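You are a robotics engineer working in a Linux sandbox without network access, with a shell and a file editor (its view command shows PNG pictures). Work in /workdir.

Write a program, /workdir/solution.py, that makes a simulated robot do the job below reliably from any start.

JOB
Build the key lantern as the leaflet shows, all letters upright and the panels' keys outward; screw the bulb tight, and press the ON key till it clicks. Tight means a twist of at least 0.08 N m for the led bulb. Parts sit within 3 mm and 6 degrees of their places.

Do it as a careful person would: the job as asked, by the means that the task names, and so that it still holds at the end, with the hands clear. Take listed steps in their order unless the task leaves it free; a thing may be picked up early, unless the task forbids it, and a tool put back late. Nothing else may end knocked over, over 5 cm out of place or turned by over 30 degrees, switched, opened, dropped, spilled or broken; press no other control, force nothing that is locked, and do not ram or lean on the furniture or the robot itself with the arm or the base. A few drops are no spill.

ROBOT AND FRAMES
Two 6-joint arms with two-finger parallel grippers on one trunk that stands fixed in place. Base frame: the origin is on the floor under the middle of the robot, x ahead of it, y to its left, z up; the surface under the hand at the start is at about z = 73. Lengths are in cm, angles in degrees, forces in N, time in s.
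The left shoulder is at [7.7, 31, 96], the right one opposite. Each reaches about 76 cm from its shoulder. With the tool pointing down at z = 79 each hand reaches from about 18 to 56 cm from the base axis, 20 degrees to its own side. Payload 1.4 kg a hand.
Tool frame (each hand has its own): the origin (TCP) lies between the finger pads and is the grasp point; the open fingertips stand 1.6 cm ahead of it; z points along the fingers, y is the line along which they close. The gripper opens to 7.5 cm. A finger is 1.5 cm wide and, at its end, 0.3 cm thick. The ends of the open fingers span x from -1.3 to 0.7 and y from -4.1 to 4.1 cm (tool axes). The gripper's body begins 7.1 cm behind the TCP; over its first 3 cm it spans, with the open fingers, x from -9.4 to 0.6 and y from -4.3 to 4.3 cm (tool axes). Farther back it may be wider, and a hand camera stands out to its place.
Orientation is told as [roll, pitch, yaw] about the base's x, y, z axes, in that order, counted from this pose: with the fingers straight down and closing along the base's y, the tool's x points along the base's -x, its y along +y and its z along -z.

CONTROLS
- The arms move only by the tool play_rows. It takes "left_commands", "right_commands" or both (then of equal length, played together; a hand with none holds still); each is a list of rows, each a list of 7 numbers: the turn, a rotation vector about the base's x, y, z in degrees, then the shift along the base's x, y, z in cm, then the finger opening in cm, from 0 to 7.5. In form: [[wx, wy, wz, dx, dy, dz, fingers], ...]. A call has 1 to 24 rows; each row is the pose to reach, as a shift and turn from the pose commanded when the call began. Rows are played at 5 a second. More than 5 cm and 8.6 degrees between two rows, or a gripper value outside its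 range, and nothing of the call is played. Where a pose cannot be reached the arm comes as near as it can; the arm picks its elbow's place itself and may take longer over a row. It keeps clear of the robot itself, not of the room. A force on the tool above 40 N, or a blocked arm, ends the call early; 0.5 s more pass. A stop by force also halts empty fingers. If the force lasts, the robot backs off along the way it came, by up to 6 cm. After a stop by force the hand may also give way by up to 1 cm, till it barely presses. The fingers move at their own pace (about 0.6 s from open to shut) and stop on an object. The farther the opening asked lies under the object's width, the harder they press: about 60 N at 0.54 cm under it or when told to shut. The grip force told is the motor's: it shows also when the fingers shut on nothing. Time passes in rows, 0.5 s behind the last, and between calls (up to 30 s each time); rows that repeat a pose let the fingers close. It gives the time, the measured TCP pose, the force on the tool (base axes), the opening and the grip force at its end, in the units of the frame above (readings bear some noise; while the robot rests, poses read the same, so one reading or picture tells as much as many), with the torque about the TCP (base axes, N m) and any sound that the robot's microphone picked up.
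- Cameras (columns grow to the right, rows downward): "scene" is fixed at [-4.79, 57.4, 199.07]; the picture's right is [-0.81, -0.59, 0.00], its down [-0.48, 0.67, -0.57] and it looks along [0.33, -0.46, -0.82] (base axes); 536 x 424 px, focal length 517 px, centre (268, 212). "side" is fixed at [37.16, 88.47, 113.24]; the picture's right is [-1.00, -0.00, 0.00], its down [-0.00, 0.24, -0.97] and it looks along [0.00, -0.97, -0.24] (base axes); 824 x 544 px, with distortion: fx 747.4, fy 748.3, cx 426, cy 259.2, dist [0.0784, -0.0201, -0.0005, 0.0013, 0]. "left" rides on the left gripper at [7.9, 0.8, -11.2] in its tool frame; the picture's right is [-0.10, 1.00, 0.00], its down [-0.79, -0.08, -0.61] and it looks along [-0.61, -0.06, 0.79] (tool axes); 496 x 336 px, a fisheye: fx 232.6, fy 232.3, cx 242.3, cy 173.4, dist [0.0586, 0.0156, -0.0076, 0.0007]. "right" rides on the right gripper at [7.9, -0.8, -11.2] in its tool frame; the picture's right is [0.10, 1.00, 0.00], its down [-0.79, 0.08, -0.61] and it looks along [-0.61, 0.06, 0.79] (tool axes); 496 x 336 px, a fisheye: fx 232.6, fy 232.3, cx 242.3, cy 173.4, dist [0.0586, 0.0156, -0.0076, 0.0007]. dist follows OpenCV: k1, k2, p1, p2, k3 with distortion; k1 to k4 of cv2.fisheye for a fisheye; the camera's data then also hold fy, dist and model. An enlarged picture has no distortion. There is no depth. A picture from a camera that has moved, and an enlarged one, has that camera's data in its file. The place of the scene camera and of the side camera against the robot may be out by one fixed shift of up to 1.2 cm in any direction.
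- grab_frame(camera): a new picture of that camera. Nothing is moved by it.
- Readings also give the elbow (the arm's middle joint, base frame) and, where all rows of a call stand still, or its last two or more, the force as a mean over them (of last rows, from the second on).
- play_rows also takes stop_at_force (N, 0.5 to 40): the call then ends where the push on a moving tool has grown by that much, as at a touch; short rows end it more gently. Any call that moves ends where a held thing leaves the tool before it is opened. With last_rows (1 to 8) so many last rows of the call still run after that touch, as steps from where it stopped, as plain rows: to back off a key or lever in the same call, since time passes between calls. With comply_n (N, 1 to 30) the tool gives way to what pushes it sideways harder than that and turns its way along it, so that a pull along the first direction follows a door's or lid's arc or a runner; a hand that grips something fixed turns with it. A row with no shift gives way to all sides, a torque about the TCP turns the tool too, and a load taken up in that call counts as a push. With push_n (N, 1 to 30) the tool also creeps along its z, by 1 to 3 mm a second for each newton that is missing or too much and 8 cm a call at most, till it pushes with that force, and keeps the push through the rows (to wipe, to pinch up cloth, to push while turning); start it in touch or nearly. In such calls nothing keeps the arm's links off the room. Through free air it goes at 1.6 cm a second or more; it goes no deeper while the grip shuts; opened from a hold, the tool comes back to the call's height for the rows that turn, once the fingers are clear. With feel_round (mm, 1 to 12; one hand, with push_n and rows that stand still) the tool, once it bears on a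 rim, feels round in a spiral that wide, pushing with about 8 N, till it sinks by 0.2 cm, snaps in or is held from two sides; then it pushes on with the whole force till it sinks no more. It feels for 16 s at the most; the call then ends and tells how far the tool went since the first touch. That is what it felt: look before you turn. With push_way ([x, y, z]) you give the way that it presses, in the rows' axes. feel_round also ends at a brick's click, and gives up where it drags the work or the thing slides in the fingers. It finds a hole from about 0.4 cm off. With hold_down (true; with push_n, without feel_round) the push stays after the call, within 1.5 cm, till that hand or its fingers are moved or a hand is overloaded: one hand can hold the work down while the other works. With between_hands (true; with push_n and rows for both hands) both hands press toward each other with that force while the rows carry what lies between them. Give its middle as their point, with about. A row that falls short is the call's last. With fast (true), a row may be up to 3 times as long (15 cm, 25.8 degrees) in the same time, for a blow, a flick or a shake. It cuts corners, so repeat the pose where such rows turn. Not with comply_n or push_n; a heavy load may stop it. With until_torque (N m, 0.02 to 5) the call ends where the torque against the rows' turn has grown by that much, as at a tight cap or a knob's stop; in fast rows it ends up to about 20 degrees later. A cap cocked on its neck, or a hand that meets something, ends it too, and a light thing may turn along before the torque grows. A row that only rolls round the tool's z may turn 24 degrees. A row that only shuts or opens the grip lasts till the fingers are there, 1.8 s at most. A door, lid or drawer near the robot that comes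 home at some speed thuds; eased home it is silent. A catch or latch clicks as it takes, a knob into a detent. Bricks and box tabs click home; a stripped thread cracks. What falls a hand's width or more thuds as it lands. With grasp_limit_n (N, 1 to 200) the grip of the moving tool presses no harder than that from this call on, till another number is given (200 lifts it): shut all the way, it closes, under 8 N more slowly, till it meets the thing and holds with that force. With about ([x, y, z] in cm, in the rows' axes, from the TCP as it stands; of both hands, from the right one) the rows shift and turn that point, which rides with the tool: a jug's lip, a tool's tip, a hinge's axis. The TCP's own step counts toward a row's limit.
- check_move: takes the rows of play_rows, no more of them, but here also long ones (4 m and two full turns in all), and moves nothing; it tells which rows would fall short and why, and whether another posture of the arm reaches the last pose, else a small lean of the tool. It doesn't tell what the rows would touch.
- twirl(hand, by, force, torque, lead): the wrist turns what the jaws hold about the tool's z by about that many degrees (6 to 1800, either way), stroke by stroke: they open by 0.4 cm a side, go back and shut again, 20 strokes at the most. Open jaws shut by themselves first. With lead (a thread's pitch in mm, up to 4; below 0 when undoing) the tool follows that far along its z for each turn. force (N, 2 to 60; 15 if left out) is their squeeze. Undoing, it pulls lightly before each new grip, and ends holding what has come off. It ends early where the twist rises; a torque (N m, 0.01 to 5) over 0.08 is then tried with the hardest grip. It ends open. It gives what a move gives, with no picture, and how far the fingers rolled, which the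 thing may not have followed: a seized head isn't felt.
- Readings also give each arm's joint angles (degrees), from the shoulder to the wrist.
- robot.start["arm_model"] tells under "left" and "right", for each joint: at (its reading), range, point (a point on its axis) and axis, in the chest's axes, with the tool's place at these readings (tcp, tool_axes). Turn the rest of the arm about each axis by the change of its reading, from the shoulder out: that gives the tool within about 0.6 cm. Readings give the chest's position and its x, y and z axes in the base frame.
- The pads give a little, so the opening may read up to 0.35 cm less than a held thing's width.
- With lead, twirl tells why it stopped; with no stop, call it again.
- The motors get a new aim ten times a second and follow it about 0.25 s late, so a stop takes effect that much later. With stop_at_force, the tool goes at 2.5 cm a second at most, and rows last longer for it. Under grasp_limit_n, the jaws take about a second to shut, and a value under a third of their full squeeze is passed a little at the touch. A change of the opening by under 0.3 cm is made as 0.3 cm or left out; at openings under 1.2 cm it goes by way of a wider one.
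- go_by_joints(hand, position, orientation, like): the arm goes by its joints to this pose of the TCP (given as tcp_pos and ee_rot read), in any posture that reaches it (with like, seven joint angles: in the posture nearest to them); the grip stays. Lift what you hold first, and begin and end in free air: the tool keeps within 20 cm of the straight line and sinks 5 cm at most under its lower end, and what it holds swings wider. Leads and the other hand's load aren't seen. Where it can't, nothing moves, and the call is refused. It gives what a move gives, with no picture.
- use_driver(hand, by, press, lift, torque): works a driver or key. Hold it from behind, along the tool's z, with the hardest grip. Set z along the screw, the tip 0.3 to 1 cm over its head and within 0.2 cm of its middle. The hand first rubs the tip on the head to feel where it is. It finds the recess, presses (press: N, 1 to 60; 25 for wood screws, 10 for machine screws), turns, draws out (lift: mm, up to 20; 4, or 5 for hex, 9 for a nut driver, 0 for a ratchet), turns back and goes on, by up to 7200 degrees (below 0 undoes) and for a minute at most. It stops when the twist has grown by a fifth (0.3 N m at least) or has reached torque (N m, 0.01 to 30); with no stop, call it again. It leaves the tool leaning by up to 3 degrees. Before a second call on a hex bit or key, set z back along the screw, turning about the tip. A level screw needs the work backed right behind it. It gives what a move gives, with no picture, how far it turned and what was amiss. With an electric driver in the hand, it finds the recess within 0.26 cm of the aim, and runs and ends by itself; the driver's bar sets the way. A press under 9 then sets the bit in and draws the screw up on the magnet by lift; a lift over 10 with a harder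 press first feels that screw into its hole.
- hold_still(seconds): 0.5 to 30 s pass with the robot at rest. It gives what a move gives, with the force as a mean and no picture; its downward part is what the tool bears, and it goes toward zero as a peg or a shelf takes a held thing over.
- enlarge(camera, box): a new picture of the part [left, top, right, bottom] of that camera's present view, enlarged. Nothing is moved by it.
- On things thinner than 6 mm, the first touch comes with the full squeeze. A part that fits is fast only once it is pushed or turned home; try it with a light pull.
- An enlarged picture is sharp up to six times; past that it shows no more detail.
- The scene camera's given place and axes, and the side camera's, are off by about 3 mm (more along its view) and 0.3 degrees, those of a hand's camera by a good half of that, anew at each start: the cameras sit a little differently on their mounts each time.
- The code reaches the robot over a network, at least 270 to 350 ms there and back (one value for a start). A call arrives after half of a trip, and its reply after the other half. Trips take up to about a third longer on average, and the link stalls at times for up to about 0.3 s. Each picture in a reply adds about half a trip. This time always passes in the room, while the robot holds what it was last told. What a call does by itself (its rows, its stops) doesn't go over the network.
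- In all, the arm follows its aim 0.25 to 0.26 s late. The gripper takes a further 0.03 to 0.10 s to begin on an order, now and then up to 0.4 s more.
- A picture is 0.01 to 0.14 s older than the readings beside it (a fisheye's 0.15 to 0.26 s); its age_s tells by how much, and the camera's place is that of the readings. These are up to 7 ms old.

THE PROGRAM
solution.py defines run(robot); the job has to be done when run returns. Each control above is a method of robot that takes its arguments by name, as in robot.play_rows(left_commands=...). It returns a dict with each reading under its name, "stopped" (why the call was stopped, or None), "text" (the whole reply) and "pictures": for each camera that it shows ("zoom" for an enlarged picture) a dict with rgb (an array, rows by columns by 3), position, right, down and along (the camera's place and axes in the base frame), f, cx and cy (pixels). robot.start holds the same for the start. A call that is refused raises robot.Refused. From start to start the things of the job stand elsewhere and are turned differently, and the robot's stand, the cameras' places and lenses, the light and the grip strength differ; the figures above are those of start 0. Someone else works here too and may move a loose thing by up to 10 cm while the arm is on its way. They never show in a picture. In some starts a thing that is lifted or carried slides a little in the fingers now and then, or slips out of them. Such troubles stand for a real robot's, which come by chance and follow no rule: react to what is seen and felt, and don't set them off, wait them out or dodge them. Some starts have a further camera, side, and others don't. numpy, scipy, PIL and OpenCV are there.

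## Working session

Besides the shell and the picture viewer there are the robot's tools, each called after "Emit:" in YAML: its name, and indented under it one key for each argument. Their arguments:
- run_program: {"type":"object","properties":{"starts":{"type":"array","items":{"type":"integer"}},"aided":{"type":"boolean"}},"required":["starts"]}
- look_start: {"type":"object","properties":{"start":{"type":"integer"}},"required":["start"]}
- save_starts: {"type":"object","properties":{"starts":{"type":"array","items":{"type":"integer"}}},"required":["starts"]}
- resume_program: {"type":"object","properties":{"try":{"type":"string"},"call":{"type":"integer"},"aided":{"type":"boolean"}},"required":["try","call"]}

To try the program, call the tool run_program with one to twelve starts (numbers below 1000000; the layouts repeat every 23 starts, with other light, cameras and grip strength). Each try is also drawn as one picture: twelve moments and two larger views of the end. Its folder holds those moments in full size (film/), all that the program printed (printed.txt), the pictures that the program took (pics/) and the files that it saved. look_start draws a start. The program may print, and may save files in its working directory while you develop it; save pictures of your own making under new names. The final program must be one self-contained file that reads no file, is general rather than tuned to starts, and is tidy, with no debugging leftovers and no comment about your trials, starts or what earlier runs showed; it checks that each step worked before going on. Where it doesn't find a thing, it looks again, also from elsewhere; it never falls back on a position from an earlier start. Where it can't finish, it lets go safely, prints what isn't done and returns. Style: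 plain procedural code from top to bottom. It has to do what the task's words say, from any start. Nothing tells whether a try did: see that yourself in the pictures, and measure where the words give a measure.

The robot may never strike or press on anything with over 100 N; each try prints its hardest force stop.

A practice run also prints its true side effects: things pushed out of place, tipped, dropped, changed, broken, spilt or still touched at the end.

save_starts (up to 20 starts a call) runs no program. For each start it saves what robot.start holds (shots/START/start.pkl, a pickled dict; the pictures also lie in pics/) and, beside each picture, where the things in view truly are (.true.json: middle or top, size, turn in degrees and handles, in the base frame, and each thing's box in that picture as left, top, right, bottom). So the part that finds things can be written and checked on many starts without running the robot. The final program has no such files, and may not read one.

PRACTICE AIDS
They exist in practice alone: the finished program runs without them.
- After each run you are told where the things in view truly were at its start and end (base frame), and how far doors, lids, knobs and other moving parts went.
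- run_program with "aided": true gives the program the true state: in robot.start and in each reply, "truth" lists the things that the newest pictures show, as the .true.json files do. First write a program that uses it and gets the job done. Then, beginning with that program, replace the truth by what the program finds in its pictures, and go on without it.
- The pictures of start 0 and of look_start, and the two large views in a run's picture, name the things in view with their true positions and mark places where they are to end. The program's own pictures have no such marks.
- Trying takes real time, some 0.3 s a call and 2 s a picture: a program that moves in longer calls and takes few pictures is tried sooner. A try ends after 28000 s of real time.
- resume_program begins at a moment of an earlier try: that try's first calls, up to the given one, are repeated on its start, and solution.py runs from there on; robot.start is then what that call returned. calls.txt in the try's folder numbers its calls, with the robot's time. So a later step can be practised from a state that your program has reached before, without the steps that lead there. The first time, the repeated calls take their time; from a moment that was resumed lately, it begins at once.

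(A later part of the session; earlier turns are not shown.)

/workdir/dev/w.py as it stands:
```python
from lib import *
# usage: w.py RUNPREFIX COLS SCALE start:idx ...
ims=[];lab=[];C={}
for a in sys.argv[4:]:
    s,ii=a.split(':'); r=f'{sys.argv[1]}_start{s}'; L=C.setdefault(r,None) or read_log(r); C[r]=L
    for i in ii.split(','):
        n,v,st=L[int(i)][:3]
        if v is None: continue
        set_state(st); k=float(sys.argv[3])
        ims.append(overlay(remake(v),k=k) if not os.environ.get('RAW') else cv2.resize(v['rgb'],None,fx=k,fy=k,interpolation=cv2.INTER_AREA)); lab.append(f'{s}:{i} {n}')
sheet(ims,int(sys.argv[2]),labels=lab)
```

```bash
cd /workdir; cat src/20_shapes* src/10_geometry*
```

```text
# ---------------------------------------------------------------- shapes
# A shape holds lists of: lines (sharp edges), cones and balls (round outlines), hulls (what hides things),
# bounds (what a hand must not hit) and spots (points of a known colour).

def shape(*parts, **own):
    keys = ("lines", "cones", "balls", "hulls", "bounds", "spots")
    return {key: [item for part in parts + (own,) for item in part.get(key, [])] for key in keys}


def oblong(width, depth, z, x=0.0, y=0.0):
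    return np.array([[x + a * width / 2, y + b * depth / 2, z] for a, b in ((1, 1), (-1, 1), (-1, -1), (1, -1))])


def square(side, z, x=0.0, y=0.0):
    return oblong(side, side, z, x, y)


def circle(radius, z, x=0.0, y=0.0, count=24):
    angles = np.linspace(0, 2 * np.pi, count, endpoint=False)
    return np.c_[x + radius * np.cos(angles), y + radius * np.sin(angles), np.full(count, z)]


def wires(*rings):
    """The edges round each ring and from each ring to the next."""
    pairs = [(ring, np.roll(ring, 1, 0)) for ring in rings] + list(zip(rings, rings[1:]))
    return {"lines": [line for pair in pairs for line in np.stack(pair, 1)]}


def hull(*rings):
    return {"hulls": [np.unique(ConvexHull(np.concatenate(rings)).equations.round(6), axis=0)]}


def bound(*rings, rounded=False):
    low, high = np.concatenate(rings).min(0), np.concatenate(rings).max(0)
    half = (high - low) / 2
    return {"bounds": [np.r_[low + half, (0, 0, half[2], half[0]) if rounded else (*half, 0)]]}


def block(*rings):
    return shape(wires(*rings), hull(*rings), bound(*rings))


def lathe(*profile, x=0.0, y=0.0, rims=True):
    """A convex turned body from (radius, z) pairs."""
    rings = [circle(radius, z, x, y) for radius, z in profile]
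    return shape(*[wires(ring) for ring in rings if rims], hull(*rings), bound(*rings, rounded=True),
                 cones=[(x, y, *low, *high) for low, high in zip(profile, profile[1:])])


def spots(colour, weight, *points):
    return {"spots": [(colour, weight, np.concatenate(points))]}


def around(ring, count=3):
    """Points spread along a ring's sides."""
    return np.concatenate([ring + share * (np.roll(ring, 1, 0) - ring) for share in np.arange(count) / count])


def plinth_shape(width=14.0, depth=17.2, height=3.0, hole=1.06, bore=0.71, socket=1.3, socket_top=2.22,
                 collar=2.16, collar_top=0.8, chamfer=0.2, housing=1.5, housing_top=0.5, stem=0.5, stem_top=0.95):
    top = oblong(width, depth, 0, 0, -1.6)
    return shape(
        block(top - (0, 0, height), top), *[wires(square(hole, 0, x, y)) for x, y, _ in square(10, 0)],
        lathe((collar, 0), (collar, collar_top - chamfer), (collar - chamfer, collar_top)),
        lathe((socket, collar_top), (socket, socket_top)), wires(circle(bore, socket_top)),
        block(square(housing, 0, *SWITCH), square(housing, housing_top, *SWITCH)),
        block(square(stem, housing_top, *SWITCH), square(stem, stem_top, *SWITCH)),
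        spots("walnut", 0.7, around(oblong(12.5, 15.5, 0, 0, -1.6), 5), around(square(7, 0))),
        spots("white", 0.3, circle(1, socket_top, count=8)),
        spots("walnut", -0.5, around(oblong(17, 20.2, -1.5, 0, -1.6), 5)))


def board_shape(width=25.0, depth=24.0, height=0.9):
    return shape(block(oblong(width, depth, -height), oblong(width, depth, 0)),
                 spots("green", 1, around(oblong(23.5, 22.5, 0), 10)),
                 spots("green", -1, around(oblong(27, 26, 0), 10)))


def post_board_shape(length=21.0, width=2.8, height=2.1, y=8.73):
    rack = oblong(length, width, height, 0, y)
    return shape(board_shape(), block(rack * (1, 1, 0), rack), spots("green", -0.6, around(rack, 6)),
                 spots("green", 0.3, around(oblong(18, 3, 0, 0, 3), 5)))


def panel_board_shape(span=5.03, rail=0.74, length=18.9, height=3.0, x=7.5, y=-6.0, ring=1.6, bore=0.73, top=1.43):
    rails = [oblong(rail, length, height, -5 + side * span) for side in (-1, 1)]
    sheets = [oblong(7, 0, z, -5, row) for row in PANEL_ROWS for z in (9, 10.5)]
    return shape(board_shape(), *[block(rail * (1, 1, 0), rail) for rail in rails],
                 lathe((ring, 0), (ring, top), x=x, y=y), wires(circle(bore, top, x, y)),
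                 spots("yellow", 0.7, *sheets), spots("green", -0.3, circle(1.2, top, x, y, 8)))


def post_shape(side=1.8, height=11.2, groove=0.49, floor=0.37, peg=0.71, peg_top=12.33, tip=0.35, chamfer=0.19,
               tenon=1.0, tenon_end=-2.0):
    """The origin is at the foot of the body, and the grooves face +x and +y."""
    s, g, f = side / 2, groove / 2, floor
    section = np.array([(-s, -s, 0), (s, -s, 0), (s, -g, 0), (f, -g, 0), (f, g, 0), (s, g, 0), (s, s, 0),
                        (g, s, 0), (g, f, 0), (-g, f, 0), (-g, s, 0), (-s, s, 0)])
    pieces = [(-s, f, -s, f), (-s, s, -s, -g), (-s, -g, -s, s), (g, s, g, s)]
    return shape(
        wires(section, section + (0, 0, height)), bound(section, section + (0, 0, height)),
        *[hull(list(itertools.product(piece[:2], piece[2:], (0, height)))) for piece in pieces],
        block(square(peg, height), square(peg, peg_top - chamfer), square(tip, peg_top)),
        block(square(tenon - 2 * chamfer, tenon_end), square(tenon, tenon_end + chamfer), square(tenon, 0)),
        spots("beech", 1, np.outer(np.arange(-1, 12), (0, 0, 1))), spots("beech", -1, *[square(4.4, z) for z in (1, 5, 10)]))


def panel_shape(width=9.1, height=11.0, thick=0.41, pitch=1.92, row=1.71, key=1.745, face=1.325, rise=0.965):
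    """The origin is at the middle of the lower edge, and the keys face -y."""
    keys = [carry(shift((i - 1.5) * pitch, -thick / 2, row + j * pitch) @ turn(x=90), [square(key, 0), square(face, rise)])
            for i in range(4) for j in range(4)]
    return shape(block(oblong(width, thick, 0), oblong(width, thick, height)), bound(*np.concatenate(keys)),
                 *[shape(wires(*rings), hull(*rings)) for rings in keys],
                 spots("yellow", 1, around(oblong(8, 0, 9)), around(oblong(8, 0, 10.4)), np.linspace((-4.2, 0, 0.5), (4.2, 0, 0.5), 4)),
                 spots("yellow", -1, around(oblong(9, 0, 12)), [(x, 0, z) for x in (-5.5, 5.5) for z in (1, 5, 10)]))


def frame_shape(side=12.6, height=1.18, window=7.2, hole=0.78):
    bar = oblong(side, (side - window) / 2, 0, 0, (side + window) / 4)
    bars = [carry(quarter, [bar, bar + (0, 0, height)]) for quarter in QUARTERS]
    return shape(wires(square(side, 0), square(side, height)), wires(square(window, 0), square(window, height)),
                 *[wires(square(hole, height, x, y)) for x, y, _ in square(10, 0)],
                 *[shape(hull(*rings), bound(*rings)) for rings in bars],
                 spots("walnut", 1, around(square(11.5, height), 5), around(square(8.3, height), 4)),
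                 spots("walnut", -0.5, around(square(4.5, 0.6))), spots("walnut", -0.5, around(square(15, 0.6), 5)))


def roof_shape(side=8.24, edge=0.34, top=7.63, height=0.67, plug=7.0, depth=0.7, stem=0.5, neck=1.5, knob=0.9, crown=2.6):
    """The origin is under the plate, where it rests on the frame."""
    return shape(block(square(side, 0), square(side, edge), square(top, height)),
                 block(square(plug, -depth), square(plug, 0)), lathe((stem, height), (stem, neck)),
                 lathe((knob, neck), (knob, crown - 0.2), (knob - 0.2, crown)),
                 spots("beech", 0.5, around(square(6.8, height), 4), around(square(4, height))),
                 spots("brass", 0.5, circle(0.5, 2, count=8)), spots("beech", -0.4, around(square(10, 0), 4)),
                 spots("brass", -0.5, circle(2, 1, count=8)))


def tube_shape(outer=2.5, inner=2.2, height=8.0):
    """The origin is at the middle."""
    ends = (-height / 2, height / 2)
    return shape(lathe(*[(outer, z) for z in ends]), *[wires(circle(inner, z)) for z in ends],
                 spots("white", 1, *[circle(2.2, z, count=8) for z in (-3.6, -1.2, 1.2, 3.6)]),
                 spots("white", -0.8, *[circle(4.2, z, count=8) for z in (-5.2, 0, 5.2)]))


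def bulb_shape(globe=1.75, waist=1.3, waist_z=-1.25, neck=0.72, neck_z=-2.48, base=0.66, base_z=-3.73, tip=0.3, end=-4.05):
    """The origin is at the middle of the globe, and the screw base points along -z."""
    rings = [circle(globe * np.cos(angle), globe * np.sin(angle), count=10) for angle in np.linspace(-1.2, 1.2, 5)]
    return shape(hull(*rings), bound(*rings, rounded=True), {"balls": [globe]},
                 lathe((neck, neck_z), (waist, waist_z), rims=False), wires(circle(neck, neck_z)),
                 lathe((tip, end), (base, base_z), (base, neck_z), rims=False), wires(circle(base, base_z)),
                 spots("white", 0.7, circle(1.2, 0, count=8), circle(0.5, 1.1, count=4)),
                 spots("white", 0.3, circle(0.3, -2.3, count=4)),
                 spots("white", -1, circle(3, 0, count=8), circle(1.5, 2.7, count=4), circle(2, -3, count=4)))


def keycap_shape(side=1.75, waist=0.92, top=1.485, height=1.37, mouth=0.85, tall=0.643, o_x=-0.313, o_wide=0.617,
                 n_x=0.328, n_wide=0.516, pen=0.124):
    """The origin is at the middle of the underside, and the word ON stands upright along +y."""
    a, b, c = n_wide / 2, tall / 2, n_wide / 2 - pen
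    letter_n = np.array([(-a, -b), (-c, -b), (-c, b - 0.2), (c, -b), (a, -b), (a, b), (c, b), (c, 0.2 - b), (-c, b), (-a, b)])
    letter_o = [circle(1, 0, count=12) * (o_wide / 2 - inset, b - inset, 0) + (o_x, 0, height) for inset in (0, pen)]
    return shape(block(square(side, 0), square(side, waist), square(top, height)), wires(square(mouth, 0)),
                 *[wires(ring) for ring in letter_o],
                 wires(np.c_[letter_n + (n_x, 0), np.full(10, height)]),
                 spots("red", 1, square(1.3, 0.2), square(1.1, 0.9), around(square(0.6, 0.5))),
                 spots("red", -1, circle(2, 0.7, count=8), square(2, -0.9), square(2, 2.3)))


def leaflet_shape(width=42.0, length=29.7):
    """The origin is at the middle of the lower edge, and the print faces -y."""
    sheet, low = oblong(width, 0.2, 0, 0, 0.1), [(x, 0, z) for x in (-1, 1) for z in (1, 3, 5, 7, 9)]
    return shape(wires(np.r_[sheet[2:], sheet[:1:-1] + (0, 0, length)]), hull(sheet, sheet + (0, 0, length)),
                 bound(sheet, sheet + (0, 3, length)),
                 spots("white", 1, np.linspace((-20, 0, 0.6), (20, 0, 0.6), 14), np.multiply(low, (20.3, 1, 1))),
                 spots("white", -1, np.linspace((-20, -1, -0.5), (20, -1, -0.5), 14), np.multiply(low, (22, 1, 1))))


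def hand_hulls(opening):
    """What the fingers and the palm hide, in the tool's frame."""
    x, z, thick = np.transpose([(0.75, 1.7, 0.4), (-0.55, 1.7, 0.4), (-1.4, 0.7, 0.6), (-4.8, -2.3, 1.9),
                                (0.75, -4.5, 2.8), (-7, -4.5, 2.8)])
    inner = np.full(len(x), opening / 2 - 0.12)
    sides = [hull(np.c_[x, side * inner, z], np.c_[x, side * (opening / 2 + thick), z]) for side in (-1, 1)]
    return shape(*sides, hull(*[oblong(10.4, max(opening + 5.8, 8.8), z, -4.4) for z in (-3.9, -14)]))["hulls"]


SWITCH = (0.0, -8.5)
PANEL_ROWS = (-8.1, -2.7, 2.7, 8.1)
POSTS = [f"post {number}" for number in range(1, 5)]
PANELS = [f"panel {number}" for number in range(1, 5)]
SHAPES = {"plinth": plinth_shape(), "post board": post_board_shape(), "panel board": panel_board_shape(),
          "keycap": keycap_shape(), "bulb": bulb_shape(), "tube": tube_shape(), "frame": frame_shape(),
          "roof": roof_shape(), "leaflet": leaflet_shape(),
          **dict.fromkeys(POSTS, post_shape()), **dict.fromkeys(PANELS, panel_shape())}
SUPPORTS = ("plinth", "post board", "panel board")
STANDING = (*SUPPORTS, "leaflet")
LOOSE = ("keycap", "bulb", "tube", "frame", "roof")

# The ways a thing can rest on a level top, and by how many degrees it may be tilted out of them.
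RESTS = {"plinth": ([shift(z=3.2)], 0.1), "post board": ([shift(z=0.9)], 0.1), "panel board": ([shift(z=0.9)], 0.1),
         "leaflet": ([turn(x=-27)], 1), "frame": ([shift()], 3), "roof": ([shift(z=0.7), shift(z=2.2) @ turn(x=152)], 7),
         "keycap": ([shift(), shift(z=0.9) @ turn(x=90), shift(z=0.5) @ turn(x=35), shift(z=1.35) @ turn(x=180)], 9),
         "bulb": ([shift(z=1.75) @ turn(x=72), shift(z=4)], 12),
         "tube": ([shift(z=z) @ turn(x=tilt) for z, tilt in ((4, 0), (4.3, 30), (4, 60), (2.5, 90))], 10),
         **dict.fromkeys(POSTS, ([shift(z=0.9) @ turn(x=90)], 7)),
         **dict.fromkeys(PANELS, ([shift(z=0.2) @ turn(x=-90), shift(z=1.17) @ turn(x=90)], 6))}


def kind(name):
    return name.rstrip(" 1234")

"""Builds the key lantern and presses its ON key.

Lengths are in cm and angles in degrees. A pose is a 4 x 4 matrix, and a twist is a small turn (radians)
and shift. The hand cameras match edge models of the parts. One Kalman filter holds the parts' poses and
the errors of the arms, so every picture also calibrates the arm that took it.
"""
import itertools
from types import SimpleNamespace

import cv2
import numpy as np
from scipy.spatial import ConvexHull
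from scipy.spatial.transform import Rotation

cv2.setNumThreads(1)
norm = np.linalg.norm
random = np.random.default_rng(0)
HANDS = ("left", "right")
OTHER = {"left": "right", "right": "left"}
TABLE = 73.0


class Trouble(Exception):
    """A step did not work."""


# ---------------------------------------------------------------- poses (all take arrays as well)

def shift(x=0.0, y=0.0, z=0.0):
    steps = np.stack(np.broadcast_arrays(x, y, z), -1)
    poses = np.tile(np.eye(4), steps.shape[:-1] + (1, 1))
    poses[..., :3, 3] = steps
    return poses


def turn(x=0.0, y=0.0, z=0.0):
    vectors = np.radians(np.stack(np.broadcast_arrays(x, y, z), -1))
    poses = np.tile(np.eye(4), vectors.shape[:-1] + (1, 1))
    poses[..., :3, :3] = Rotation.from_rotvec(vectors.reshape(-1, 3)).as_matrix().reshape(vectors.shape + (3,))
    return poses


def turn_of(poses):
    """The rotation vectors of poses."""
    matrices = poses[..., :3, :3]
    return Rotation.from_matrix(matrices.reshape(-1, 3, 3)).as_rotvec(degrees=True).reshape(matrices.shape[:-1])


def inverse(poses):
    return np.linalg.inv(poses)


def products(*factors):
    """Every product of one pose from each factor."""
    result = np.eye(4)[None]
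    for factor in factors:
        result = (result[:, None] @ np.reshape(factor, (1, -1, 4, 4))).reshape(-1, 4, 4)
    return result


def carry(poses, points):
    return np.asarray(points, float) @ np.swapaxes(poses[..., :3, :3], -1, -2) + poses[..., None, :3, 3]


def unit(vectors):
    return vectors / np.maximum(norm(vectors, axis=-1, keepdims=True), 1e-9)


def twisted(twist):
    return shift(*twist[3:]) @ turn(*np.degrees(twist[:3]))


def adjoint(pose):
    """Maps a twist in the pose's own frame to the frame that the pose is given in."""
    axes = pose[:3, :3]
    return np.block([[axes, np.zeros((3, 3))], [np.cross(pose[:3, 3], axes.T).T, axes]])


def yaw_of(pose):
    return np.degrees(np.arctan2(pose[1, 0] - pose[0, 1], pose[0, 0] + pose[1, 1]))


def tilt_of(poses):
    return np.degrees(np.arccos(np.clip(poses[..., 2, 2], -1, 1)))


def between(start, end, shares):
    """Poses on the straight way from start to end."""
    shares = np.asarray(shares, float)
    poses = turn(*np.outer(turn_of(end @ inverse(start)), shares)) @ start
    poses[:, :3, 3] = start[:3, 3] + np.outer(shares, end[:3, 3] - start[:3, 3])
    return poses


QUARTERS = turn(z=[0, 90, 180, 270])
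DOWN = turn(y=180)
```

```bash
cd /workdir/dev; python3 w.py 040 3 0.9 313:51,52,54,57,60,61; grep -n "" ../runs/040_start313/calls.txt | sed -n '98,114p' | cut -c1-250; cat t.py
```

```text
98:98 228.6 s grab_frame
99:99 229.3 s enlarge
100:100 231.3 s play_rows
101:101 232.6 s play_rows
102:102 234.0 s play_rows
103:103 234.4 s enlarge
104:104 236.4 s play_rows
105:105 237.6 s play_rows
106:106 238.9 s play_rows
107:107 240.8 s play_rows
108:108 242.4 s play_rows
109:109 242.8 s enlarge
110:110 250.2 s play_rows
111:111 252.7 s play_rows
112:112 253.0 s grab_frame
113:113 253.7 s enlarge
114:114 255.9 s play_rows
import sys,re
# t.py RUN from to hand : compact call texts
run,a,b=sys.argv[1],int(sys.argv[2]),int(sys.argv[3]); h=sys.argv[4] if len(sys.argv)>4 else None
for l in open(f'/workdir/runs/{run}/texts.txt'):
    n=int(l.split()[0])
    if a<=n<=b:
        parts=l.strip().split(' | ')
        if 'enlarge' in parts[0] or 'grab_frame' in parts[0]: print(n,'pic'); continue
        o={'left':'right_','right':'left_'}.get(h,'zzz')
        print(' '.join(p.replace(f'{h}_','') for p in parts if not p.startswith(o)).replace('play_rows ','').replace(', ',' ').replace('gripper_width','w').replace('grip_force','gf').replace('tcp_pos','p').replace('ee_rot','r')[:260])
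```

View /workdir/m.png

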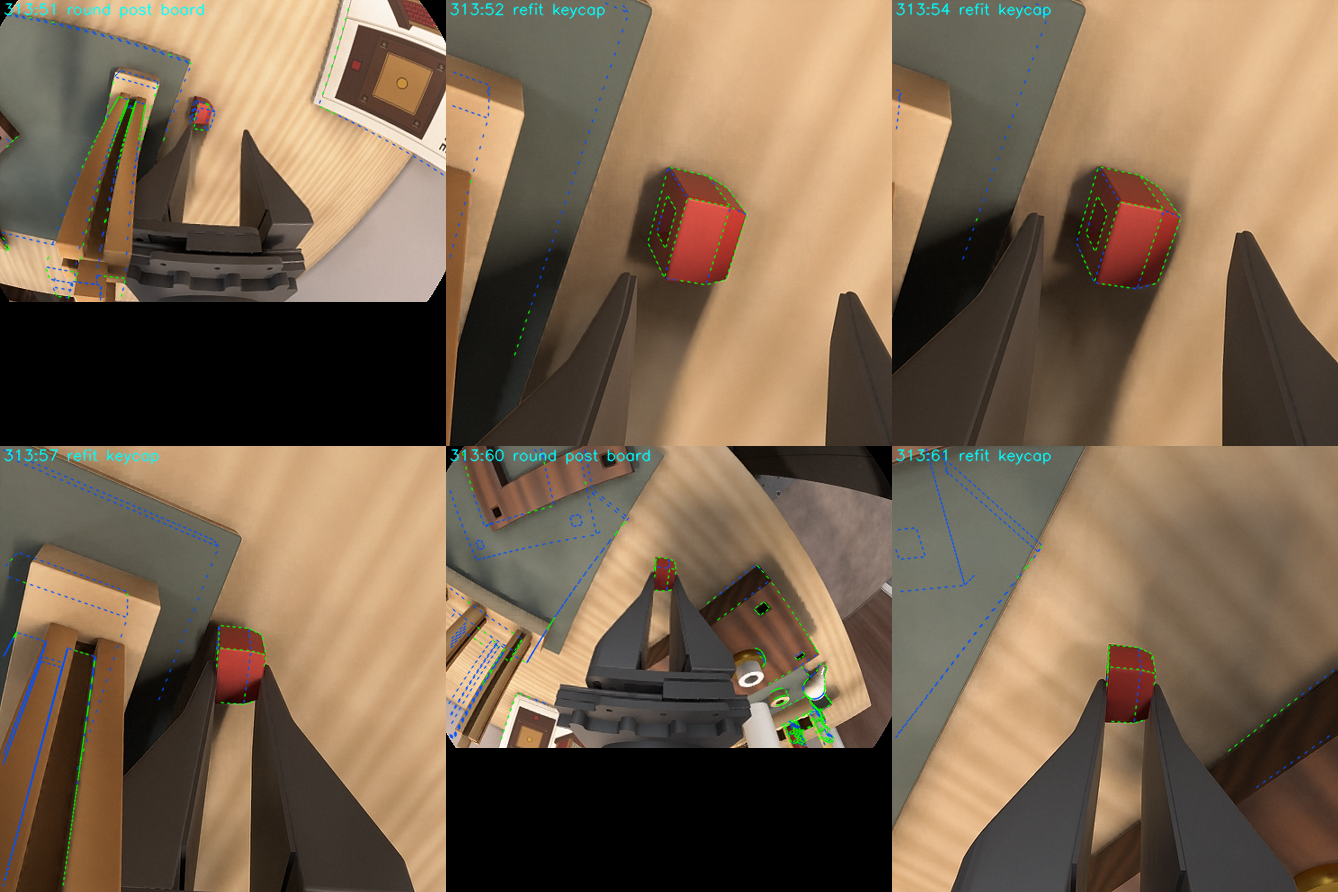

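```bash
cd /workdir; cat src/50_motion*
```

```text
# ---------------------------------------------------------------- keeping clear

ROOM = [(shift(), bounds) for bounds in (  # the table, the robot's trunk, its mast and its arms' feet
    (60, 0, TABLE - 10, 45, 100, 10, 0), (0, 0, 43, 18.5, 46, 43.5, 0), (-4, 0, 140, 0, 0, 60, 7),
    (6, 30, 90, 0, 0, 8, 5.5), (6, -30, 90, 0, 0, 8, 5.5))]
UNSEEN = [(shift(), (50, 0, 82, 25, 70, 9.5, 0))]  # where tall things may stand that have not been found


def load_of(hand):
    """The things that move with a hand."""
    held = children(hand)
    return held + [child for name in held for child in children(name)]


def arm_balls(hand, joints, opening):
    groups = LINK_BALLS[:3] + [hand_balls(opening)]
    centres = [carry(base_of(hand) @ link, balls[:, :3]) for link, balls in zip(links(hand, joints), groups)]
    return np.concatenate(centres, -2), np.concatenate(groups)[:, 3]


def obstacles(hand, skip=()):
    """All that an arm must not hit: the room, the things and the other arm (with no hand given, neither arm)."""
    items = ROOM + UNSEEN * (not all(map(known, STANDING)))
    for name in things():
        if name not in skip and not (hand and name in load_of(hand)):
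            items += [(where(name), bounds) for bounds in SHAPES[name]["bounds"]]
    if hand:
        other = OTHER[hand]
        centres, radii = arm_balls(other, joints_now(other), world.arms[other].width)
        items += [(shift(), (*centre, 0, 0, radius + 3, radius + 3)) for centre, radius in zip(centres, radii) if radius > 1.3]
    return scene_of(items)


def scene_of(items):
    frames, bounds = (np.array(column, float) for column in zip(*items))
    return inverse(frames @ shift(*bounds[:, :3].T)), bounds[:, 3:]


def gaps(points, frame, size):
    """How far points lie outside one bound."""
    over = np.abs(points @ frame[:3, :3].T + frame[:3, 3]) - size[:3]
    x, y, z = np.moveaxis(over, -1, 0)
    flat = np.hypot(np.maximum(x, 0), np.maximum(y, 0)) + np.minimum(np.maximum(x, y), 0) - size[3]
    return np.hypot(np.maximum(flat, 0), np.maximum(z, 0)) + np.minimum(np.maximum(flat, z), 0)


def clearance(centres, radii, scene, enough=4.0):
    """The least gap between balls (last axis but one) and a scene, up to a gap that is enough."""
    shape, centres = centres.shape[:-1], centres.reshape(-1, 3)
    least, radii = np.full(len(centres), enough), np.broadcast_to(radii, shape).ravel()
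    lowest = centres[:, 2] - radii - enough
    for frame, size in zip(*scene):
        middle = -frame[:3, 3] @ frame[:3, :3]
        extent = (size[:3] + (size[3], size[3], 0)) @ np.abs(frame[:3, :3])
        near = np.flatnonzero(lowest < middle[2] + extent[2])
        for axis in (1, 0):
            near = near[np.abs(centres[near, axis] - middle[axis]) < extent[axis] + enough + radii[near]]
        least[near] = np.minimum(least[near], gaps(centres[near], frame, size) - radii[near])
    return least.reshape(shape).min(-1)


def skin(bounds):
    """Points on some bounds."""
    points = []
    for x, y, z, a, b, c, radius in bounds:
        for level in np.linspace(z - c, z + c, 2 + int(c)):
            points.append(circle(radius + a, level, x, y, 8) if radius else around(oblong(2 * a, 2 * b, level, x, y), 1 + int(max(a, b))))
    return np.concatenate(points)


def room_for(hand, joints, scene, opening, load=None):
    """The clearance of an arm in each posture, with a load given as points in the tool's frame."""
    centres, radii = arm_balls(hand, joints, opening)
    if load is not None:
        centres = np.concatenate([centres, carry(tool_at(hand, joints), load)], -2)
        radii = np.r_[radii, np.zeros(len(load))]
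    return clearance(centres, radii, scene)


def reach(hand, poses):
    """The true joint angles for tool poses, and their margin to the arm's limits."""
    joints, stretch = backward(hand, inverse(base_of(hand)) @ poses)
    read = joints - world.errors[hand][:6]
    return joints, np.minimum(np.minimum(read - LOWEST, HIGHEST - read).min(-1), stretch)


# ---------------------------------------------------------------- moving the arms

FRICTION = np.array([0.38, 1.2, 0.85, 0.85, 0.72, 0.75])
WEIGHTS = {"plinth": 4.5, "keycap": 0, "bulb": 0.15, "tube": 0.4, "post": 0.2, "panel": 0.6, "frame": 0.8, "roof": 0.7}


def read_pose(reply, hand):
    axes = Rotation.from_euler("xyz", reply[f"{hand}_ee_rot"], degrees=True).as_matrix()
    pose = shift(*reply[f"{hand}_tcp_pos"])
    pose[:3, :3] = axes
    return pose @ DOWN


def read_joints(reply, hand):
    return (backward(hand, read_pose(reply, hand))[0] + np.delete(reply[f"{hand}_joint angles"], 2)) / 2


def take_readings(reply):
    for hand, arm in world.arms.items():
        joints = read_joints(reply, hand)
        renew_slack(hand, np.maximum(np.abs(joints - arm.read) - 0.1, 0))
        arm.read, arm.width = joints, reply[f"{hand}_gripper_width"]
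    world.notes["reply"] = reply
    world.notes["heard"] += "".join(line for line in reply["text"].splitlines() if line.startswith("heard"))
    return reply["stopped"] or ("out of reach" if "out of reach" in reply["text"] else None)


def take_charge():
    """Makes the commanded poses known again, by commanding the poses that the arms are in."""
    for hand, arm in world.arms.items():
        arm.aim = np.clip(arm.read, LOWEST + 1, HIGHEST - 1)
        pose = forward(hand, arm.aim)
        angles = Rotation.from_matrix((pose @ DOWN)[:3, :3]).as_euler("xyz", degrees=True)
        try:
            take_readings(world.robot.go_by_joints(hand=hand, position=pose[:3, 3].tolist(), orientation=angles.tolist()))
        except world.robot.Refused:
            arm.aim = arm.read


def spaced(hand, corners, length, angle):
    """Postures along a way through corner postures, with steps no longer than given."""
    path = []
    for start, end in zip(corners, corners[1:]):
        poses = forward(hand, np.linspace(start, end, 7))
        far = norm(np.diff(poses[:, :3, 3], axis=0), axis=1).max() / length
        turned = norm(turn_of(poses[1:] @ inverse(poses[:-1])), axis=1).max() / angle
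        path += list(np.linspace(start, end, 2 + int(6 * max(far, turned)))[1:])


def play(hand, aims, opening=None, **options):
    """Commands joint angles, one set a row. Returns why the arm stopped early, if it did."""
    arm = world.arms[hand]
    arm.opening = arm.opening if opening is None else float(np.clip(opening, 0, 7.5))
    path = [arm.aim]
    for aim in np.clip(aims, LOWEST + 0.5, HIGHEST - 0.5):
        path += list(spaced(hand, [path[-1], aim], 4.9, 8.4))
    for first in range(1, len(path), 24):
        start, poses = forward(hand, arm.aim), forward(hand, path[first:first + 24])
        rows = np.c_[turn_of(poses @ inverse(start)), poses[:, :3, 3] - start[:3, 3], np.full(len(poses), arm.opening)]
        stopped = take_readings(world.robot.play_rows(**{f"{hand}_commands": rows.tolist()}, **options))
        arm.aim = path[first:first + 24][-1]
        if stopped:
            take_charge()
            return stopped
    return None


def aims_for(hand, path):
    """The commands that take the true joints along a path: ahead of it by each moving joint's friction."""
    arm = world.arms[hand]
    path = np.asarray(path, float)
    aims, push, last = [], np.zeros(6), joints_now(hand)
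    for joints in path:
        moving = np.abs(joints - last) > 0.12
        push, last = np.where(moving, np.sign(joints - last), push), np.where(moving, joints, last)
        arm.side = np.where(push == 0, arm.side, push)
        lag = np.where(push > 0, arm.lag[0], np.where(push < 0, arm.lag[1], arm.lag.mean(0)))
        aims.append(joints - joint_error(hand, joints) + arm.side * BACKLASH + lag)
    return np.array(aims)


def give(hand, joints, force, point):
    """How far each joint gives while the tool exerts a force at a point."""
    moves = jacobian(hand, joints)
    return np.degrees(np.degrees(force @ (moves[3:] + np.cross(moves[:3].T, point).T)) / 100 / STIFFNESS)


def bearing(hand, joints):
    """How far each joint gives under what the hand holds."""
    return sum((give(hand, joints, np.array([0, 0, WEIGHTS[kind(name)]]), carry(
        tool_at(hand, joints) @ inverse(where(hand)), [middle_of(name)])[0]) for name in children(hand)), np.zeros(6))


def drive(hand, path, opening=None, learn=False):
    """Moves along a path of true joint angles in free air. Slow moves teach the joints' friction."""
    arm, asked = world.arms[hand], np.abs(path[-1] - joints_now(hand))
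    loads = np.linspace(bearing(hand, path[0]), bearing(hand, path[-1]), len(path))
    stopped = play(hand, aims_for(hand, path) + loads, opening)
    if stopped:
        raise Trouble(f"the {hand} arm was stopped: {stopped}")
    short = arm.side * (path[-1] - joints_now(hand))
    for joint in np.flatnonzero(learn & (asked > 0.3)):
        side, way = arm.side[joint], int(arm.side[joint] < 0)
        lag = side * arm.lag[way, joint] + 0.8 * short[joint] - 0.5 * np.clip(short[joint], -0.35, 0.35)
        arm.lag[way, joint] = side * np.clip(lag, 0.3 * FRICTION[joint], 3 * FRICTION[joint])


def raised(hand, joints, count=120):
    """A posture, and random postures above and behind it."""
    pose, heading = tool_at(hand, joints), turn(z=(1 if hand == "right" else -1) * joints[0])
    up, back, pitch = (random.uniform(0, 1, (count, 3)) * random.uniform(0, 1, (count, 1)) * (24, 16, 40)).T
    poses = shift(*pose[:3, 3]) @ heading @ shift(-back, 0, up) @ turn(y=-pitch) @ inverse(heading) @ shift(*-pose[:3, 3]) @ pose
    found, margin = reach(hand, poses)
    return np.r_[[joints], found[margin > 2]]


def travel(hand, goal, opening=None):
    """Takes an arm and its load to a posture by a way that keeps clear of everything. Empty fingers move half way."""
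    arm, start, scene = world.arms[hand], joints_now(hand), obstacles(hand)
    load = [carry(inverse(where(hand)) @ where(name), skin(SHAPES[name]["bounds"])) for name in load_of(hand)]
    load, opening = (np.concatenate(load), None) if load else (None, opening)
    widths = (arm.width, arm.width if opening is None else opening)
    firsts, lasts = raised(hand, start), raised(hand, goal)
    ways = [(start, start, goal, goal)]
    ways += [(start, firsts[random.integers(len(firsts))], lasts[random.integers(len(lasts))], goal) for _ in range(250)]
    ways.sort(key=lambda way: np.abs(np.diff(way, axis=0) * (1, 1, 1, 0.7, 0.7, 0.5)).max(1).sum())
    ends = [room_for(hand, joints, scene, width, load) for joints, width in zip((start, goal), widths)]
    best = (-np.inf, None)
    for way in ways[:20] + ways[20::4]:
        way = [corner for corner, before in zip(way, (None,) + way) if before is None or (corner != before).any()]
        path = spaced(hand, way, 1.5, 5)
        steps, half = np.arange(1, len(path) + 1), len(path) // 2
        wanted = np.minimum(np.minimum(ends[0] + 0.3 * steps - 0.4, ends[1] + 0.3 * steps[::-1] - 0.4), 3)
        spare = min((room_for(hand, path[part], scene, width, load) - wanted[part]).min()
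                    for part, width in zip((slice(half + 1), slice(half, None)), widths))
        best = max(best, (spare, way), key=lambda item: item[0])
        if spare >= 0:
            break
    if best[0] < -2:
        raise Trouble(f"no clear way for the {hand} arm")
    legs = [spaced(hand, leg, 4.2, 7.3) for leg in zip(best[1], best[1][1:])]
    path = np.concatenate([np.r_[leg, leg[-1:]] for leg in legs] + [[goal, goal]])
    half = (len(path) - 2) // 2 * (abs(widths[0] - widths[1]) > 0.3)
    if half:
        drive(hand, path[:half])
    drive(hand, path[half:], opening)


def straight(hand, pose, step=1.0):
    """Moves the tool to a pose in a straight line."""
    now = where(hand)
    count = 2 + int(max(norm(pose[:3, 3] - now[:3, 3]) / step, norm(turn_of(pose @ inverse(now))) / (3 * step)))
    shares = np.arange(1, count + 1) / count
    path, margin = reach(hand, between(now, pose, 1 - (1 - shares) ** 1.4))
    if margin.min() < 0:
        raise Trouble(f"the {hand} arm cannot reach")
    drive(hand, path, learn=True)


def lift(hand, height):
    """Raises the tool, as straight as the joints' limits allow."""
    shares = np.linspace(0, 1, 3 + int(height))[1:]
    drive(hand, reach(hand, shift(z=height * (1 - (1 - shares) ** 1.4)) @ where(hand))[0])


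def settle(hand, pose, tolerance=0.2):
    """Goes straight to a pose, and on until the readings agree."""
    for _ in range(3):
        straight(hand, pose)
        if norm(where(hand)[:3, 3] - pose[:3, 3]) < tolerance:
            break


def relax(hand):
    """Takes the push off an arm and leaves it where it is."""
    arm = world.arms[hand]
    play(hand, [arm.read + arm.lag.mean(0)] * 2)


def fingers(hand, opening, force=200):
    """Moves the fingers alone, with the arm relaxed, until they are there or press on something."""
    arm = world.arms[hand]
    for _ in range(3):
        play(hand, [arm.read + arm.lag.mean(0)] * 4, opening, grasp_limit_n=force)
        if abs(arm.width - arm.opening) < 0.3 or world.notes["reply"][f"{hand}_grip_force"] > 0.7 * min(force, 30):
            break


def camera_pose(picture):
    pose = shift(*picture["position"])
    pose[:3, :3] = Rotation.from_matrix(np.array([picture[key] for key in ("right", "down", "along")]).T).as_matrix()
    return pose


def station(hand, far, bearing, pitch, height=98.0):
    """A posture above the table from which the camera looks down and outward."""
    pose = shift(*SHOULDER[:2], height) @ turn(z=bearing) @ shift(far) @ turn(y=-pitch) @ DOWN
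    return reach(hand, MIRROR[hand] @ pose @ MIRROR[hand])[0]


def first_doubt(hand):
    """The covariance of an arm's errors. They leave the tool's position nearly right in the middle of its range."""
    joints = station(hand, 40, -10, 0, 80)
    moves = (adjoint(shift(*-forward(hand, joints)[:3, 3])) @ jacobian(hand, joints))[3:]
    ties = np.eye(21)
    ties[18:, :12] = -np.c_[moves, moves * gravity(joints)]
    spread = np.r_[0.7, 0.7, 0.7, 3, 3, 3, np.full(6, 0.7), SLACK, np.full(3, 0.4)]
    return ties * spread ** 2 @ ties.T


def wake_up(robot):
    world.robot, world.covariance = robot, np.zeros((SIZE, SIZE))
    world.notes.update(heard="", moved=[], tried=[])
    for hand in HANDS:
        joints, lens = read_joints(robot.start, hand), robot.start["pictures"][hand]
        mount = inverse(forward(hand, joints)) @ camera_pose(lens)
        world.arms[hand] = SimpleNamespace(read=joints, aim=joints, side=np.zeros(6), lag=np.array([FRICTION, -FRICTION]),
                                           opening=7.5, width=7.5, mount=mount, lens=lens, table=BRIGHT_TABLE)
        world.errors[hand] = np.zeros(21)
        world.covariance[SLOTS[hand], SLOTS[hand]] = first_doubt(hand)
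        assume(CAMERAS[hand], hand, mount, 0.25, 0.16)
    take_charge()
```

```bash
cd /workdir; python3 dev/build.py; cp -r src /tmp/src_040; cp solution.py /workdir/solution_040.py
```

```text
undefined set() lines 2225 long 13
```

Emit:
run_program:
  starts: [1000,1001]

```text
start 1000: the program ran to its end; ended at 844 s after 407 calls; force stops 0; side effects: none; picture: runs/041_start1000/film.png
truly, at the start (base frame, cm): lantern plinth middle [45.0, -8.8, 75.7], turned -117.0 degrees; frosted tube middle [53.7, 13.1, 77.9], turned -44.0 degrees; corner post middle [59.1, -30.2, 81.1], turned 92.0 degrees; corner post middle [59.3, -35.8, 81.1], turned 2.0 degrees; corner post middle [59.5, -41.4, 81.1], turned 92.0 degrees; corner post middle [59.7, -47.0, 81.1], turned -178.0 degrees; cream key panel middle [44.0, 25.1, 79.4], turned -97.0 degrees; red key panel middle [49.3, 24.5, 79.4], turned -97.0 degrees; cream key panel middle [60.1, 23.2, 79.4], turned -97.0 degrees; red key panel middle [54.7, 23.8, 79.4], turned -97.0 degrees; top frame middle [40.1, -30.4, 74.5], turned -124.0 degrees; lantern roof middle [36.4, -51.4, 75.2], turned -10.0 degrees; led bulb middle [42.5, 16.9, 75.6], turned 76.0 degrees; red keycap middle [50.6, -50.5, 74.6], turned -77.0 degrees; post board middle [50.7, -38.9, 74.5], turned -88.0 degrees
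truly, at the end (base frame, cm): lantern plinth middle [40.8, -3.2, 75.7], turned 7.0 degrees; frosted tube middle [40.6, -1.5, 80.2], turned -24.0 degrees; corner post middle [46.1, -5.9, 81.3], turned 96.0 degrees; corner post middle [36.2, -7.2, 81.3], turned 7.0 degrees; corner post middle [57.6, 3.4, 73.9], turned -102.0 degrees; corner post middle [59.6, -47.0, 81.1], turned -178.0 degrees; cream key panel middle [44.0, 25.1, 79.4], turned -97.0 degrees; red key panel middle [49.3, 24.5, 79.4], turned -97.0 degrees; cream key panel middle [60.1, 23.2, 79.4], turned -97.0 degrees; red key panel middle [54.7, 23.8, 79.4], turned -97.0 degrees; top frame middle [40.1, -30.4, 74.5], turned -124.0 degrees; lantern roof middle [36.4, -51.4, 75.2], turned -10.0 degrees; led bulb middle [40.6, -1.6, 79.9], turned 145.0 degrees; red keycap middle [41.6, -10.0, 77.4], turned 7.0 degrees; post board middle [50.7, -38.9, 74.5], turned -88.0 degrees
Stopped: no way to bring the post 3 to its place. Not done: frame, roof, post 3, post 4, panel 1, panel 2, panel 3, panel 4.

start 1001: the program ran to its end; ended at 1226 s after 660 calls; force stops 0; side effects: none; picture: runs/041_start1001/film.png
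truly, at the start (base frame, cm): lantern plinth middle [50.5, -7.0, 75.7], turned 96.0 degrees; frosted tube middle [44.5, 17.8, 77.9], turned -32.0 degrees; corner post middle [53.5, -25.6, 81.1], turned 90.0 degrees; corner post middle [53.5, -31.2, 81.1], turned 0.0 degrees; corner post middle [53.5, -36.8, 81.1], turned 90.0 degrees; corner post middle [53.5, -42.4, 81.1], turned 180.0 degrees; cream key panel middle [36.7, 28.9, 79.4], turned -95.0 degrees; red key panel middle [42.1, 28.4, 79.4], turned -95.0 degrees; cream key panel middle [52.8, 27.4, 79.4], turned -95.0 degrees; red key panel middle [47.5, 27.9, 79.4], turned -95.0 degrees; top frame middle [35.1, -23.1, 74.4], turned 92.0 degrees; lantern roof middle [42.8, -45.5, 75.5], turned 13.0 degrees; led bulb middle [43.7, 9.8, 74.7], turned -47.0 degrees; red keycap middle [58.1, -47.9, 73.7], turned -15.0 degrees; panel board middle [45.0, 23.1, 74.9], turned -95.0 degrees; post board middle [44.8, -34.0, 74.5], turned -90.0 degrees
truly, at the end (base frame, cm): lantern plinth middle [37.1, -2.5, 75.7], turned 167.0 degrees; frosted tube middle [36.7, -4.0, 80.2], turned -119.0 degrees; corner post middle [42.7, -0.3, 81.3], turned 167.0 degrees; corner post middle [30.7, -7.9, 81.4], turned -13.0 degrees; corner post middle [40.5, -10.0, 81.4], turned 77.0 degrees; corner post middle [32.9, 1.9, 81.3], turned -103.0 degrees; cream key panel middle [37.9, 1.3, 81.7], turned 168.0 degrees; red key panel middle [31.4, -2.8, 81.7], turned -103.0 degrees; cream key panel middle [35.5, -9.4, 81.7], turned -12.0 degrees; red key panel middle [42.1, -5.3, 81.7], turned 78.0 degrees; top frame middle [36.8, -4.1, 88.0], turned 167.0 degrees; lantern roof middle [36.8, -4.0, 89.6], turned 78.0 degrees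; led bulb middle [36.7, -4.1, 79.9], turned -82.0 degrees; red keycap middle [38.6, 4.2, 77.4], turned 165.0 degrees; post board middle [44.8, -34.0, 74.5], turned -90.0 degrees; panel board middle [44.9, 23.1, 74.9], turned -95.0 degrees
```

```bash
cd /workdir; ls -la solution.py solution_040.py; ls runs/041_start1000 runs/041_start1000/film | head -40; tail -5 runs/041_start1000/calls.txt; cat runs/041_start1000/printed.txt; cat src/30_kinematics* src/40_belief*
```

```text
-rw-r--r-- 1 agent agent 112768 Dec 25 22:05 solution.py
-rw-r--r-- 1 agent agent 112768 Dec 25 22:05 solution_040.py
runs/041_start1000:
calls.txt
film
film.png
pics
printed.txt
solution.py

runs/041_start1000/film:
00_0s.png
01_47s.png
02_78s.png
03_116s.png
04_150s.png
05_211s.png
06_262s.png
07_372s.png
08_464s.png
09_641s.png
10_751s.png
11_844s.png
403 826.7 s enlarge
404 831.3 s play_rows
405 837.1 s play_rows
406 837.4 s enlarge
407 843.8 s play_rows
Stopped: no way to bring the post 3 to its place. Not done: frame, roof, post 3, post 4, panel 1, panel 2, panel 3, panel 4.

# ---------------------------------------------------------------- the arms' build (the right mirrors the left)

LOWEST = np.array([-148, -88, 2, -88, 2, -118.0])
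HIGHEST = np.array([173, 118, 175, 88, 178, 118.0])
UPPER_ARM, FOREARM, WRIST, TOOL = 26.4, (24.5, 6.0), 7.4, np.array([4.4, 0, 16.63])
SHOULDER = np.array([6, 30, 96.0])
STIFFNESS = np.array([80, 80, 80, 10, 10, 10.0])  # N m per radian
MIRROR = {"left": np.eye(4), "right": np.diag([1.0, -1, 1, 1])}


def links(hand, joints):
    """The poses of upper arm, forearm, wrist and tool."""
    q = np.moveaxis(np.asarray(joints, float), -1, 0)
    upper = shift(*SHOULDER) @ turn(z=-q[0]) @ shift(2) @ turn(y=q[1])
    fore = upper @ shift(z=UPPER_ARM) @ turn(y=q[2] - 90)
    wrist = fore @ shift(FOREARM[0], 0, FOREARM[1]) @ turn(y=q[3] - 90)
    tool = wrist @ shift(z=-WRIST) @ turn(x=q[4] - 90) @ turn(z=q[5]) @ DOWN @ shift(*TOOL)
    return [MIRROR[hand] @ link @ MIRROR[hand] for link in (upper, fore, wrist, tool)]


def forward(hand, joints):
    return links(hand, joints)[-1]


def backward(hand, poses):
    """The joint angles for tool poses, and the room left before the arm is stretched (about in degrees)."""
    poses = MIRROR[hand] @ poses @ MIRROR[hand]
    axes = poses[..., :3, :3]
    x, y, z = np.moveaxis(poses[..., :3, 3] - axes @ TOOL - SHOULDER, -1, 0)
    heading = np.arctan2(y, x)
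    cos, sin = np.cos(heading)[..., None], np.sin(heading)[..., None]
    ahead, aside = cos * axes[..., 0, :] + sin * axes[..., 1, :], cos * axes[..., 1, :] - sin * axes[..., 0, :]
    pitch = np.arctan2(-ahead[..., 2], -axes[..., 2, 2])
    out, up = np.hypot(x, y) - 2 + WRIST * np.sin(pitch), z + WRIST * np.cos(pitch)
    reach, fore = np.hypot(out, up), np.hypot(*FOREARM)
    bend = np.arccos(np.clip((reach ** 2 - UPPER_ARM ** 2 - fore ** 2) / (2 * UPPER_ARM * fore), -1, 1))
    shoulder = np.arctan2(out, up) - np.arctan2(fore * np.sin(bend), UPPER_ARM + fore * np.cos(bend))
    elbow = bend + np.arctan2(FOREARM[1], FOREARM[0])
    joints = [-heading, shoulder, elbow, pitch + np.pi - shoulder - elbow, np.arccos(np.clip(-aside[..., 2], -1, 1)),
              np.arctan2(-aside[..., 0], aside[..., 1])]
    return np.degrees(np.stack(joints, -1)), 6 * (UPPER_ARM + fore - reach)


def jacobian(hand, joints):
    """The tool's twist in the base frame, about the base's origin, per degree of each joint."""
    poses = forward(hand, joints + np.r_[np.zeros((1, 6)), 0.001 * np.eye(6)])
    steps = poses[1:] @ inverse(poses[0])
    return np.c_[np.radians(turn_of(steps)), steps[:, :3, 3]].T / 0.001


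def gravity(joints):
    """How the arm's weight loads each joint, roughly."""
    upper, fore, wrist = np.sin(np.radians(np.cumsum(joints[..., 1:4], -1) - (0, 13.8, 0))).T
    loads = np.zeros(np.shape(joints))
    loads[..., 3] = 0.15 * wrist * np.sin(np.radians(joints[..., 4]))
    loads[..., 2] = loads[..., 3] + 0.45 * fore
    loads[..., 1] = loads[..., 2] + 0.8 * upper
    return loads


# Balls that fill the arm, as (x, y, z, radius) in the frame of their link.
FINGER_BALLS = np.array([(x, radius, z, radius) for z, radius, row in (
    (1.42, 0.18, (-0.28, 0.1, 0.48)), (0.8, 0.28, (-0.85, -0.25, 0.38)), (0, 0.38, (-1.5, -0.6, 0.28)),
    (-1, 0.6, (-2.3, -1.1, 0.05)), (-2.2, 0.87, (-3.3, -1.8, -0.2)), (-3.6, 1.15, (-5.5, -3, -0.5)),
    (-5, 1.35, (-8.2, -5.7, -3.2, -0.7))) for x in row])
LINK_BALLS = [np.array(balls, float) for balls in (
    [(0, 0, z, 5) for z in (12, 19, 26)],
    [(x, 0, 6, 4.5) for x in (4, 10, 16)] + [(21, 0, 3, 4.5)],
    [(0, 0, 0, 4.5), (0, 0, -7.4, 4), (4.5, 0, -7.4, 3.4), (7, 0, -7.4, 3.4), (0, 0, -4, 4)],
    [(x, y, -6.6, 1.35) for x in (-8.2, -5.7, -3.2, -0.7) for y in (-3.1, -1, 1, 3.1)]
    + [(-4.4, 0, -10, 3.3), (-4.4, 0, -13, 3.3), (-8.3, 0, -9, 1.8), (9, 0, -12.5, 2.6)]
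    + [(x, 0, -12.3, 1.1) for x in (0, 2, 4, 6)])]


def hand_balls(opening):
    return np.concatenate(LINK_BALLS[3:] + [(FINGER_BALLS + (0, opening / 2, 0, 0)) * (1, side, 1, 1) for side in (-1, 1)])

# ---------------------------------------------------------------- what the robot believes
# Each node has a pose on its parent (None is the room, and a hand's name its tool). The filter's state holds
# a twist for each node and, for each arm, the errors of its joints (offset, sag under weight, slack) and
# a shift of the whole arm.

CAMERAS = {hand: f"{hand} camera" for hand in HANDS}
SLOTS = {hand: slice(21 * i, 21 * i + 21) for i, hand in enumerate(HANDS)}
SLOTS.update({name: slice(42 + 6 * i, 48 + 6 * i) for i, name in enumerate([*CAMERAS.values(), *SHAPES])})
SIZE = 42 + 6 * (len(SLOTS) - 2)
SLACK = np.array([0.17, 0.16, 0.16, 0.26, 0.24, 0.24])
BACKLASH = np.array([0.12, 0.08, 0.04, 0.02, 0.09, 0.07])

world = SimpleNamespace(robot=None, poses={}, parents={}, errors={}, covariance=None, arms={}, placed={}, notes={})


def joint_error(hand, joints):
    """What the true joint angles have over their readings, backlash aside."""
    offset, sag, slack = world.errors[hand][:18].reshape(3, 6)
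    return offset + sag * gravity(joints) + slack


def joints_now(hand):
    arm = world.arms[hand]
    return arm.read + joint_error(hand, arm.read) - arm.side * BACKLASH


def base_of(hand):
    return shift(*world.errors[hand][18:])


def tool_at(hand, joints):
    return base_of(hand) @ forward(hand, joints)


def where(name):
    """The pose of a node or a tool in the base frame."""
    if name is None:
        return np.eye(4)
    if name in HANDS:
        return tool_at(name, joints_now(name))
    return where(world.parents[name]) @ world.poses[name]


def sensitivity(name):
    """How the filter's state moves a node, as a twist in the base frame."""
    if name is not None and name not in HANDS:
        matrix = sensitivity(world.parents[name])
        matrix[:, SLOTS[name]] = adjoint(where(name))
        return matrix
    matrix = np.zeros((6, SIZE))
    if name in HANDS:
        moves = adjoint(base_of(name)) @ jacobian(name, joints_now(name))
        matrix[:, SLOTS[name]] = np.c_[moves, moves * gravity(world.arms[name].read), moves, np.eye(6)[:, 3:]]
    return matrix


def relative_sensitivity(name, other):
    """How the filter's state moves a node against another, as a twist in the node's own frame."""
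    return adjoint(inverse(where(name))) @ (sensitivity(name) - sensitivity(other))


def correct(change):
    for hand in HANDS:
        world.errors[hand] = world.errors[hand] + change[SLOTS[hand]]
    for name in world.poses:
        world.poses[name] = world.poses[name] @ twisted(change[SLOTS[name]])


def observe(rows, misfit, noise):
    """Updates the filter with a linear measurement."""
    gain = world.covariance @ rows.T @ np.linalg.inv(rows @ world.covariance @ rows.T + np.diag(np.square(noise)))
    world.covariance = world.covariance - gain @ rows @ world.covariance
    correct(gain @ misfit)


def loosen(name, angle, length, frame=None):
    """Adds doubt to a node's pose, about the axes of a frame (by default the base's axes at the node)."""
    pose = where(name)
    to_own = adjoint(inverse(pose) @ (shift(*pose[:3, 3]) if frame is None else frame))
    spread = np.r_[np.radians(angle) * np.ones(3), length * np.ones(3)]
    world.covariance[SLOTS[name], SLOTS[name]] += to_own * spread ** 2 @ to_own.T


def assume(name, parent, pose, angle, length, frame=None):
    """Starts a node afresh at a pose on its parent."""
    world.parents[name], world.poses[name] = parent, pose
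    world.covariance[SLOTS[name], :] = world.covariance[:, SLOTS[name]] = 0
    loosen(name, angle, length, frame)


def forget(name):
    world.poses.pop(name, None)
    world.parents.pop(name, None)


def children(name):
    return [child for child in world.poses if world.parents[child] == name and child in SHAPES]


def known(name):
    return name is None or name in HANDS or name in world.poses and known(world.parents[name])


def things():
    return [name for name in SHAPES if known(name)]


def middle_of(name):
    bounds = np.array(SHAPES[name]["bounds"])
    return carry(where(name), [(bounds[:, :3] + bounds[:, 3:6]).max(0) / 2 + (bounds[:, :3] - bounds[:, 3:6]).min(0) / 2])[0]


def size_of(name):
    """The radius of a ball round a thing."""
    return norm(carry(where(name), skin(SHAPES[name]["bounds"])) - middle_of(name), axis=1).max()


def snapshot():
    return dict(world.poses), dict(world.parents), dict(world.errors), world.covariance.copy()


def restore(saved):
    world.poses, world.parents, world.errors, world.covariance = (item.copy() for item in saved)


def renew_slack(hand, travel):
    """A joint that has travelled takes up its slack anew."""
    kept = np.exp(-travel / 12)
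    world.errors[hand] = world.errors[hand] * np.r_[np.ones(12), kept, np.ones(3)]
    scale, index = np.ones(SIZE), np.arange(SIZE)[SLOTS[hand]][12:18]
    scale[index] = kept
    world.covariance *= np.outer(scale, scale)
    world.covariance[index, index] += (1 - kept ** 2) * SLACK ** 2
```

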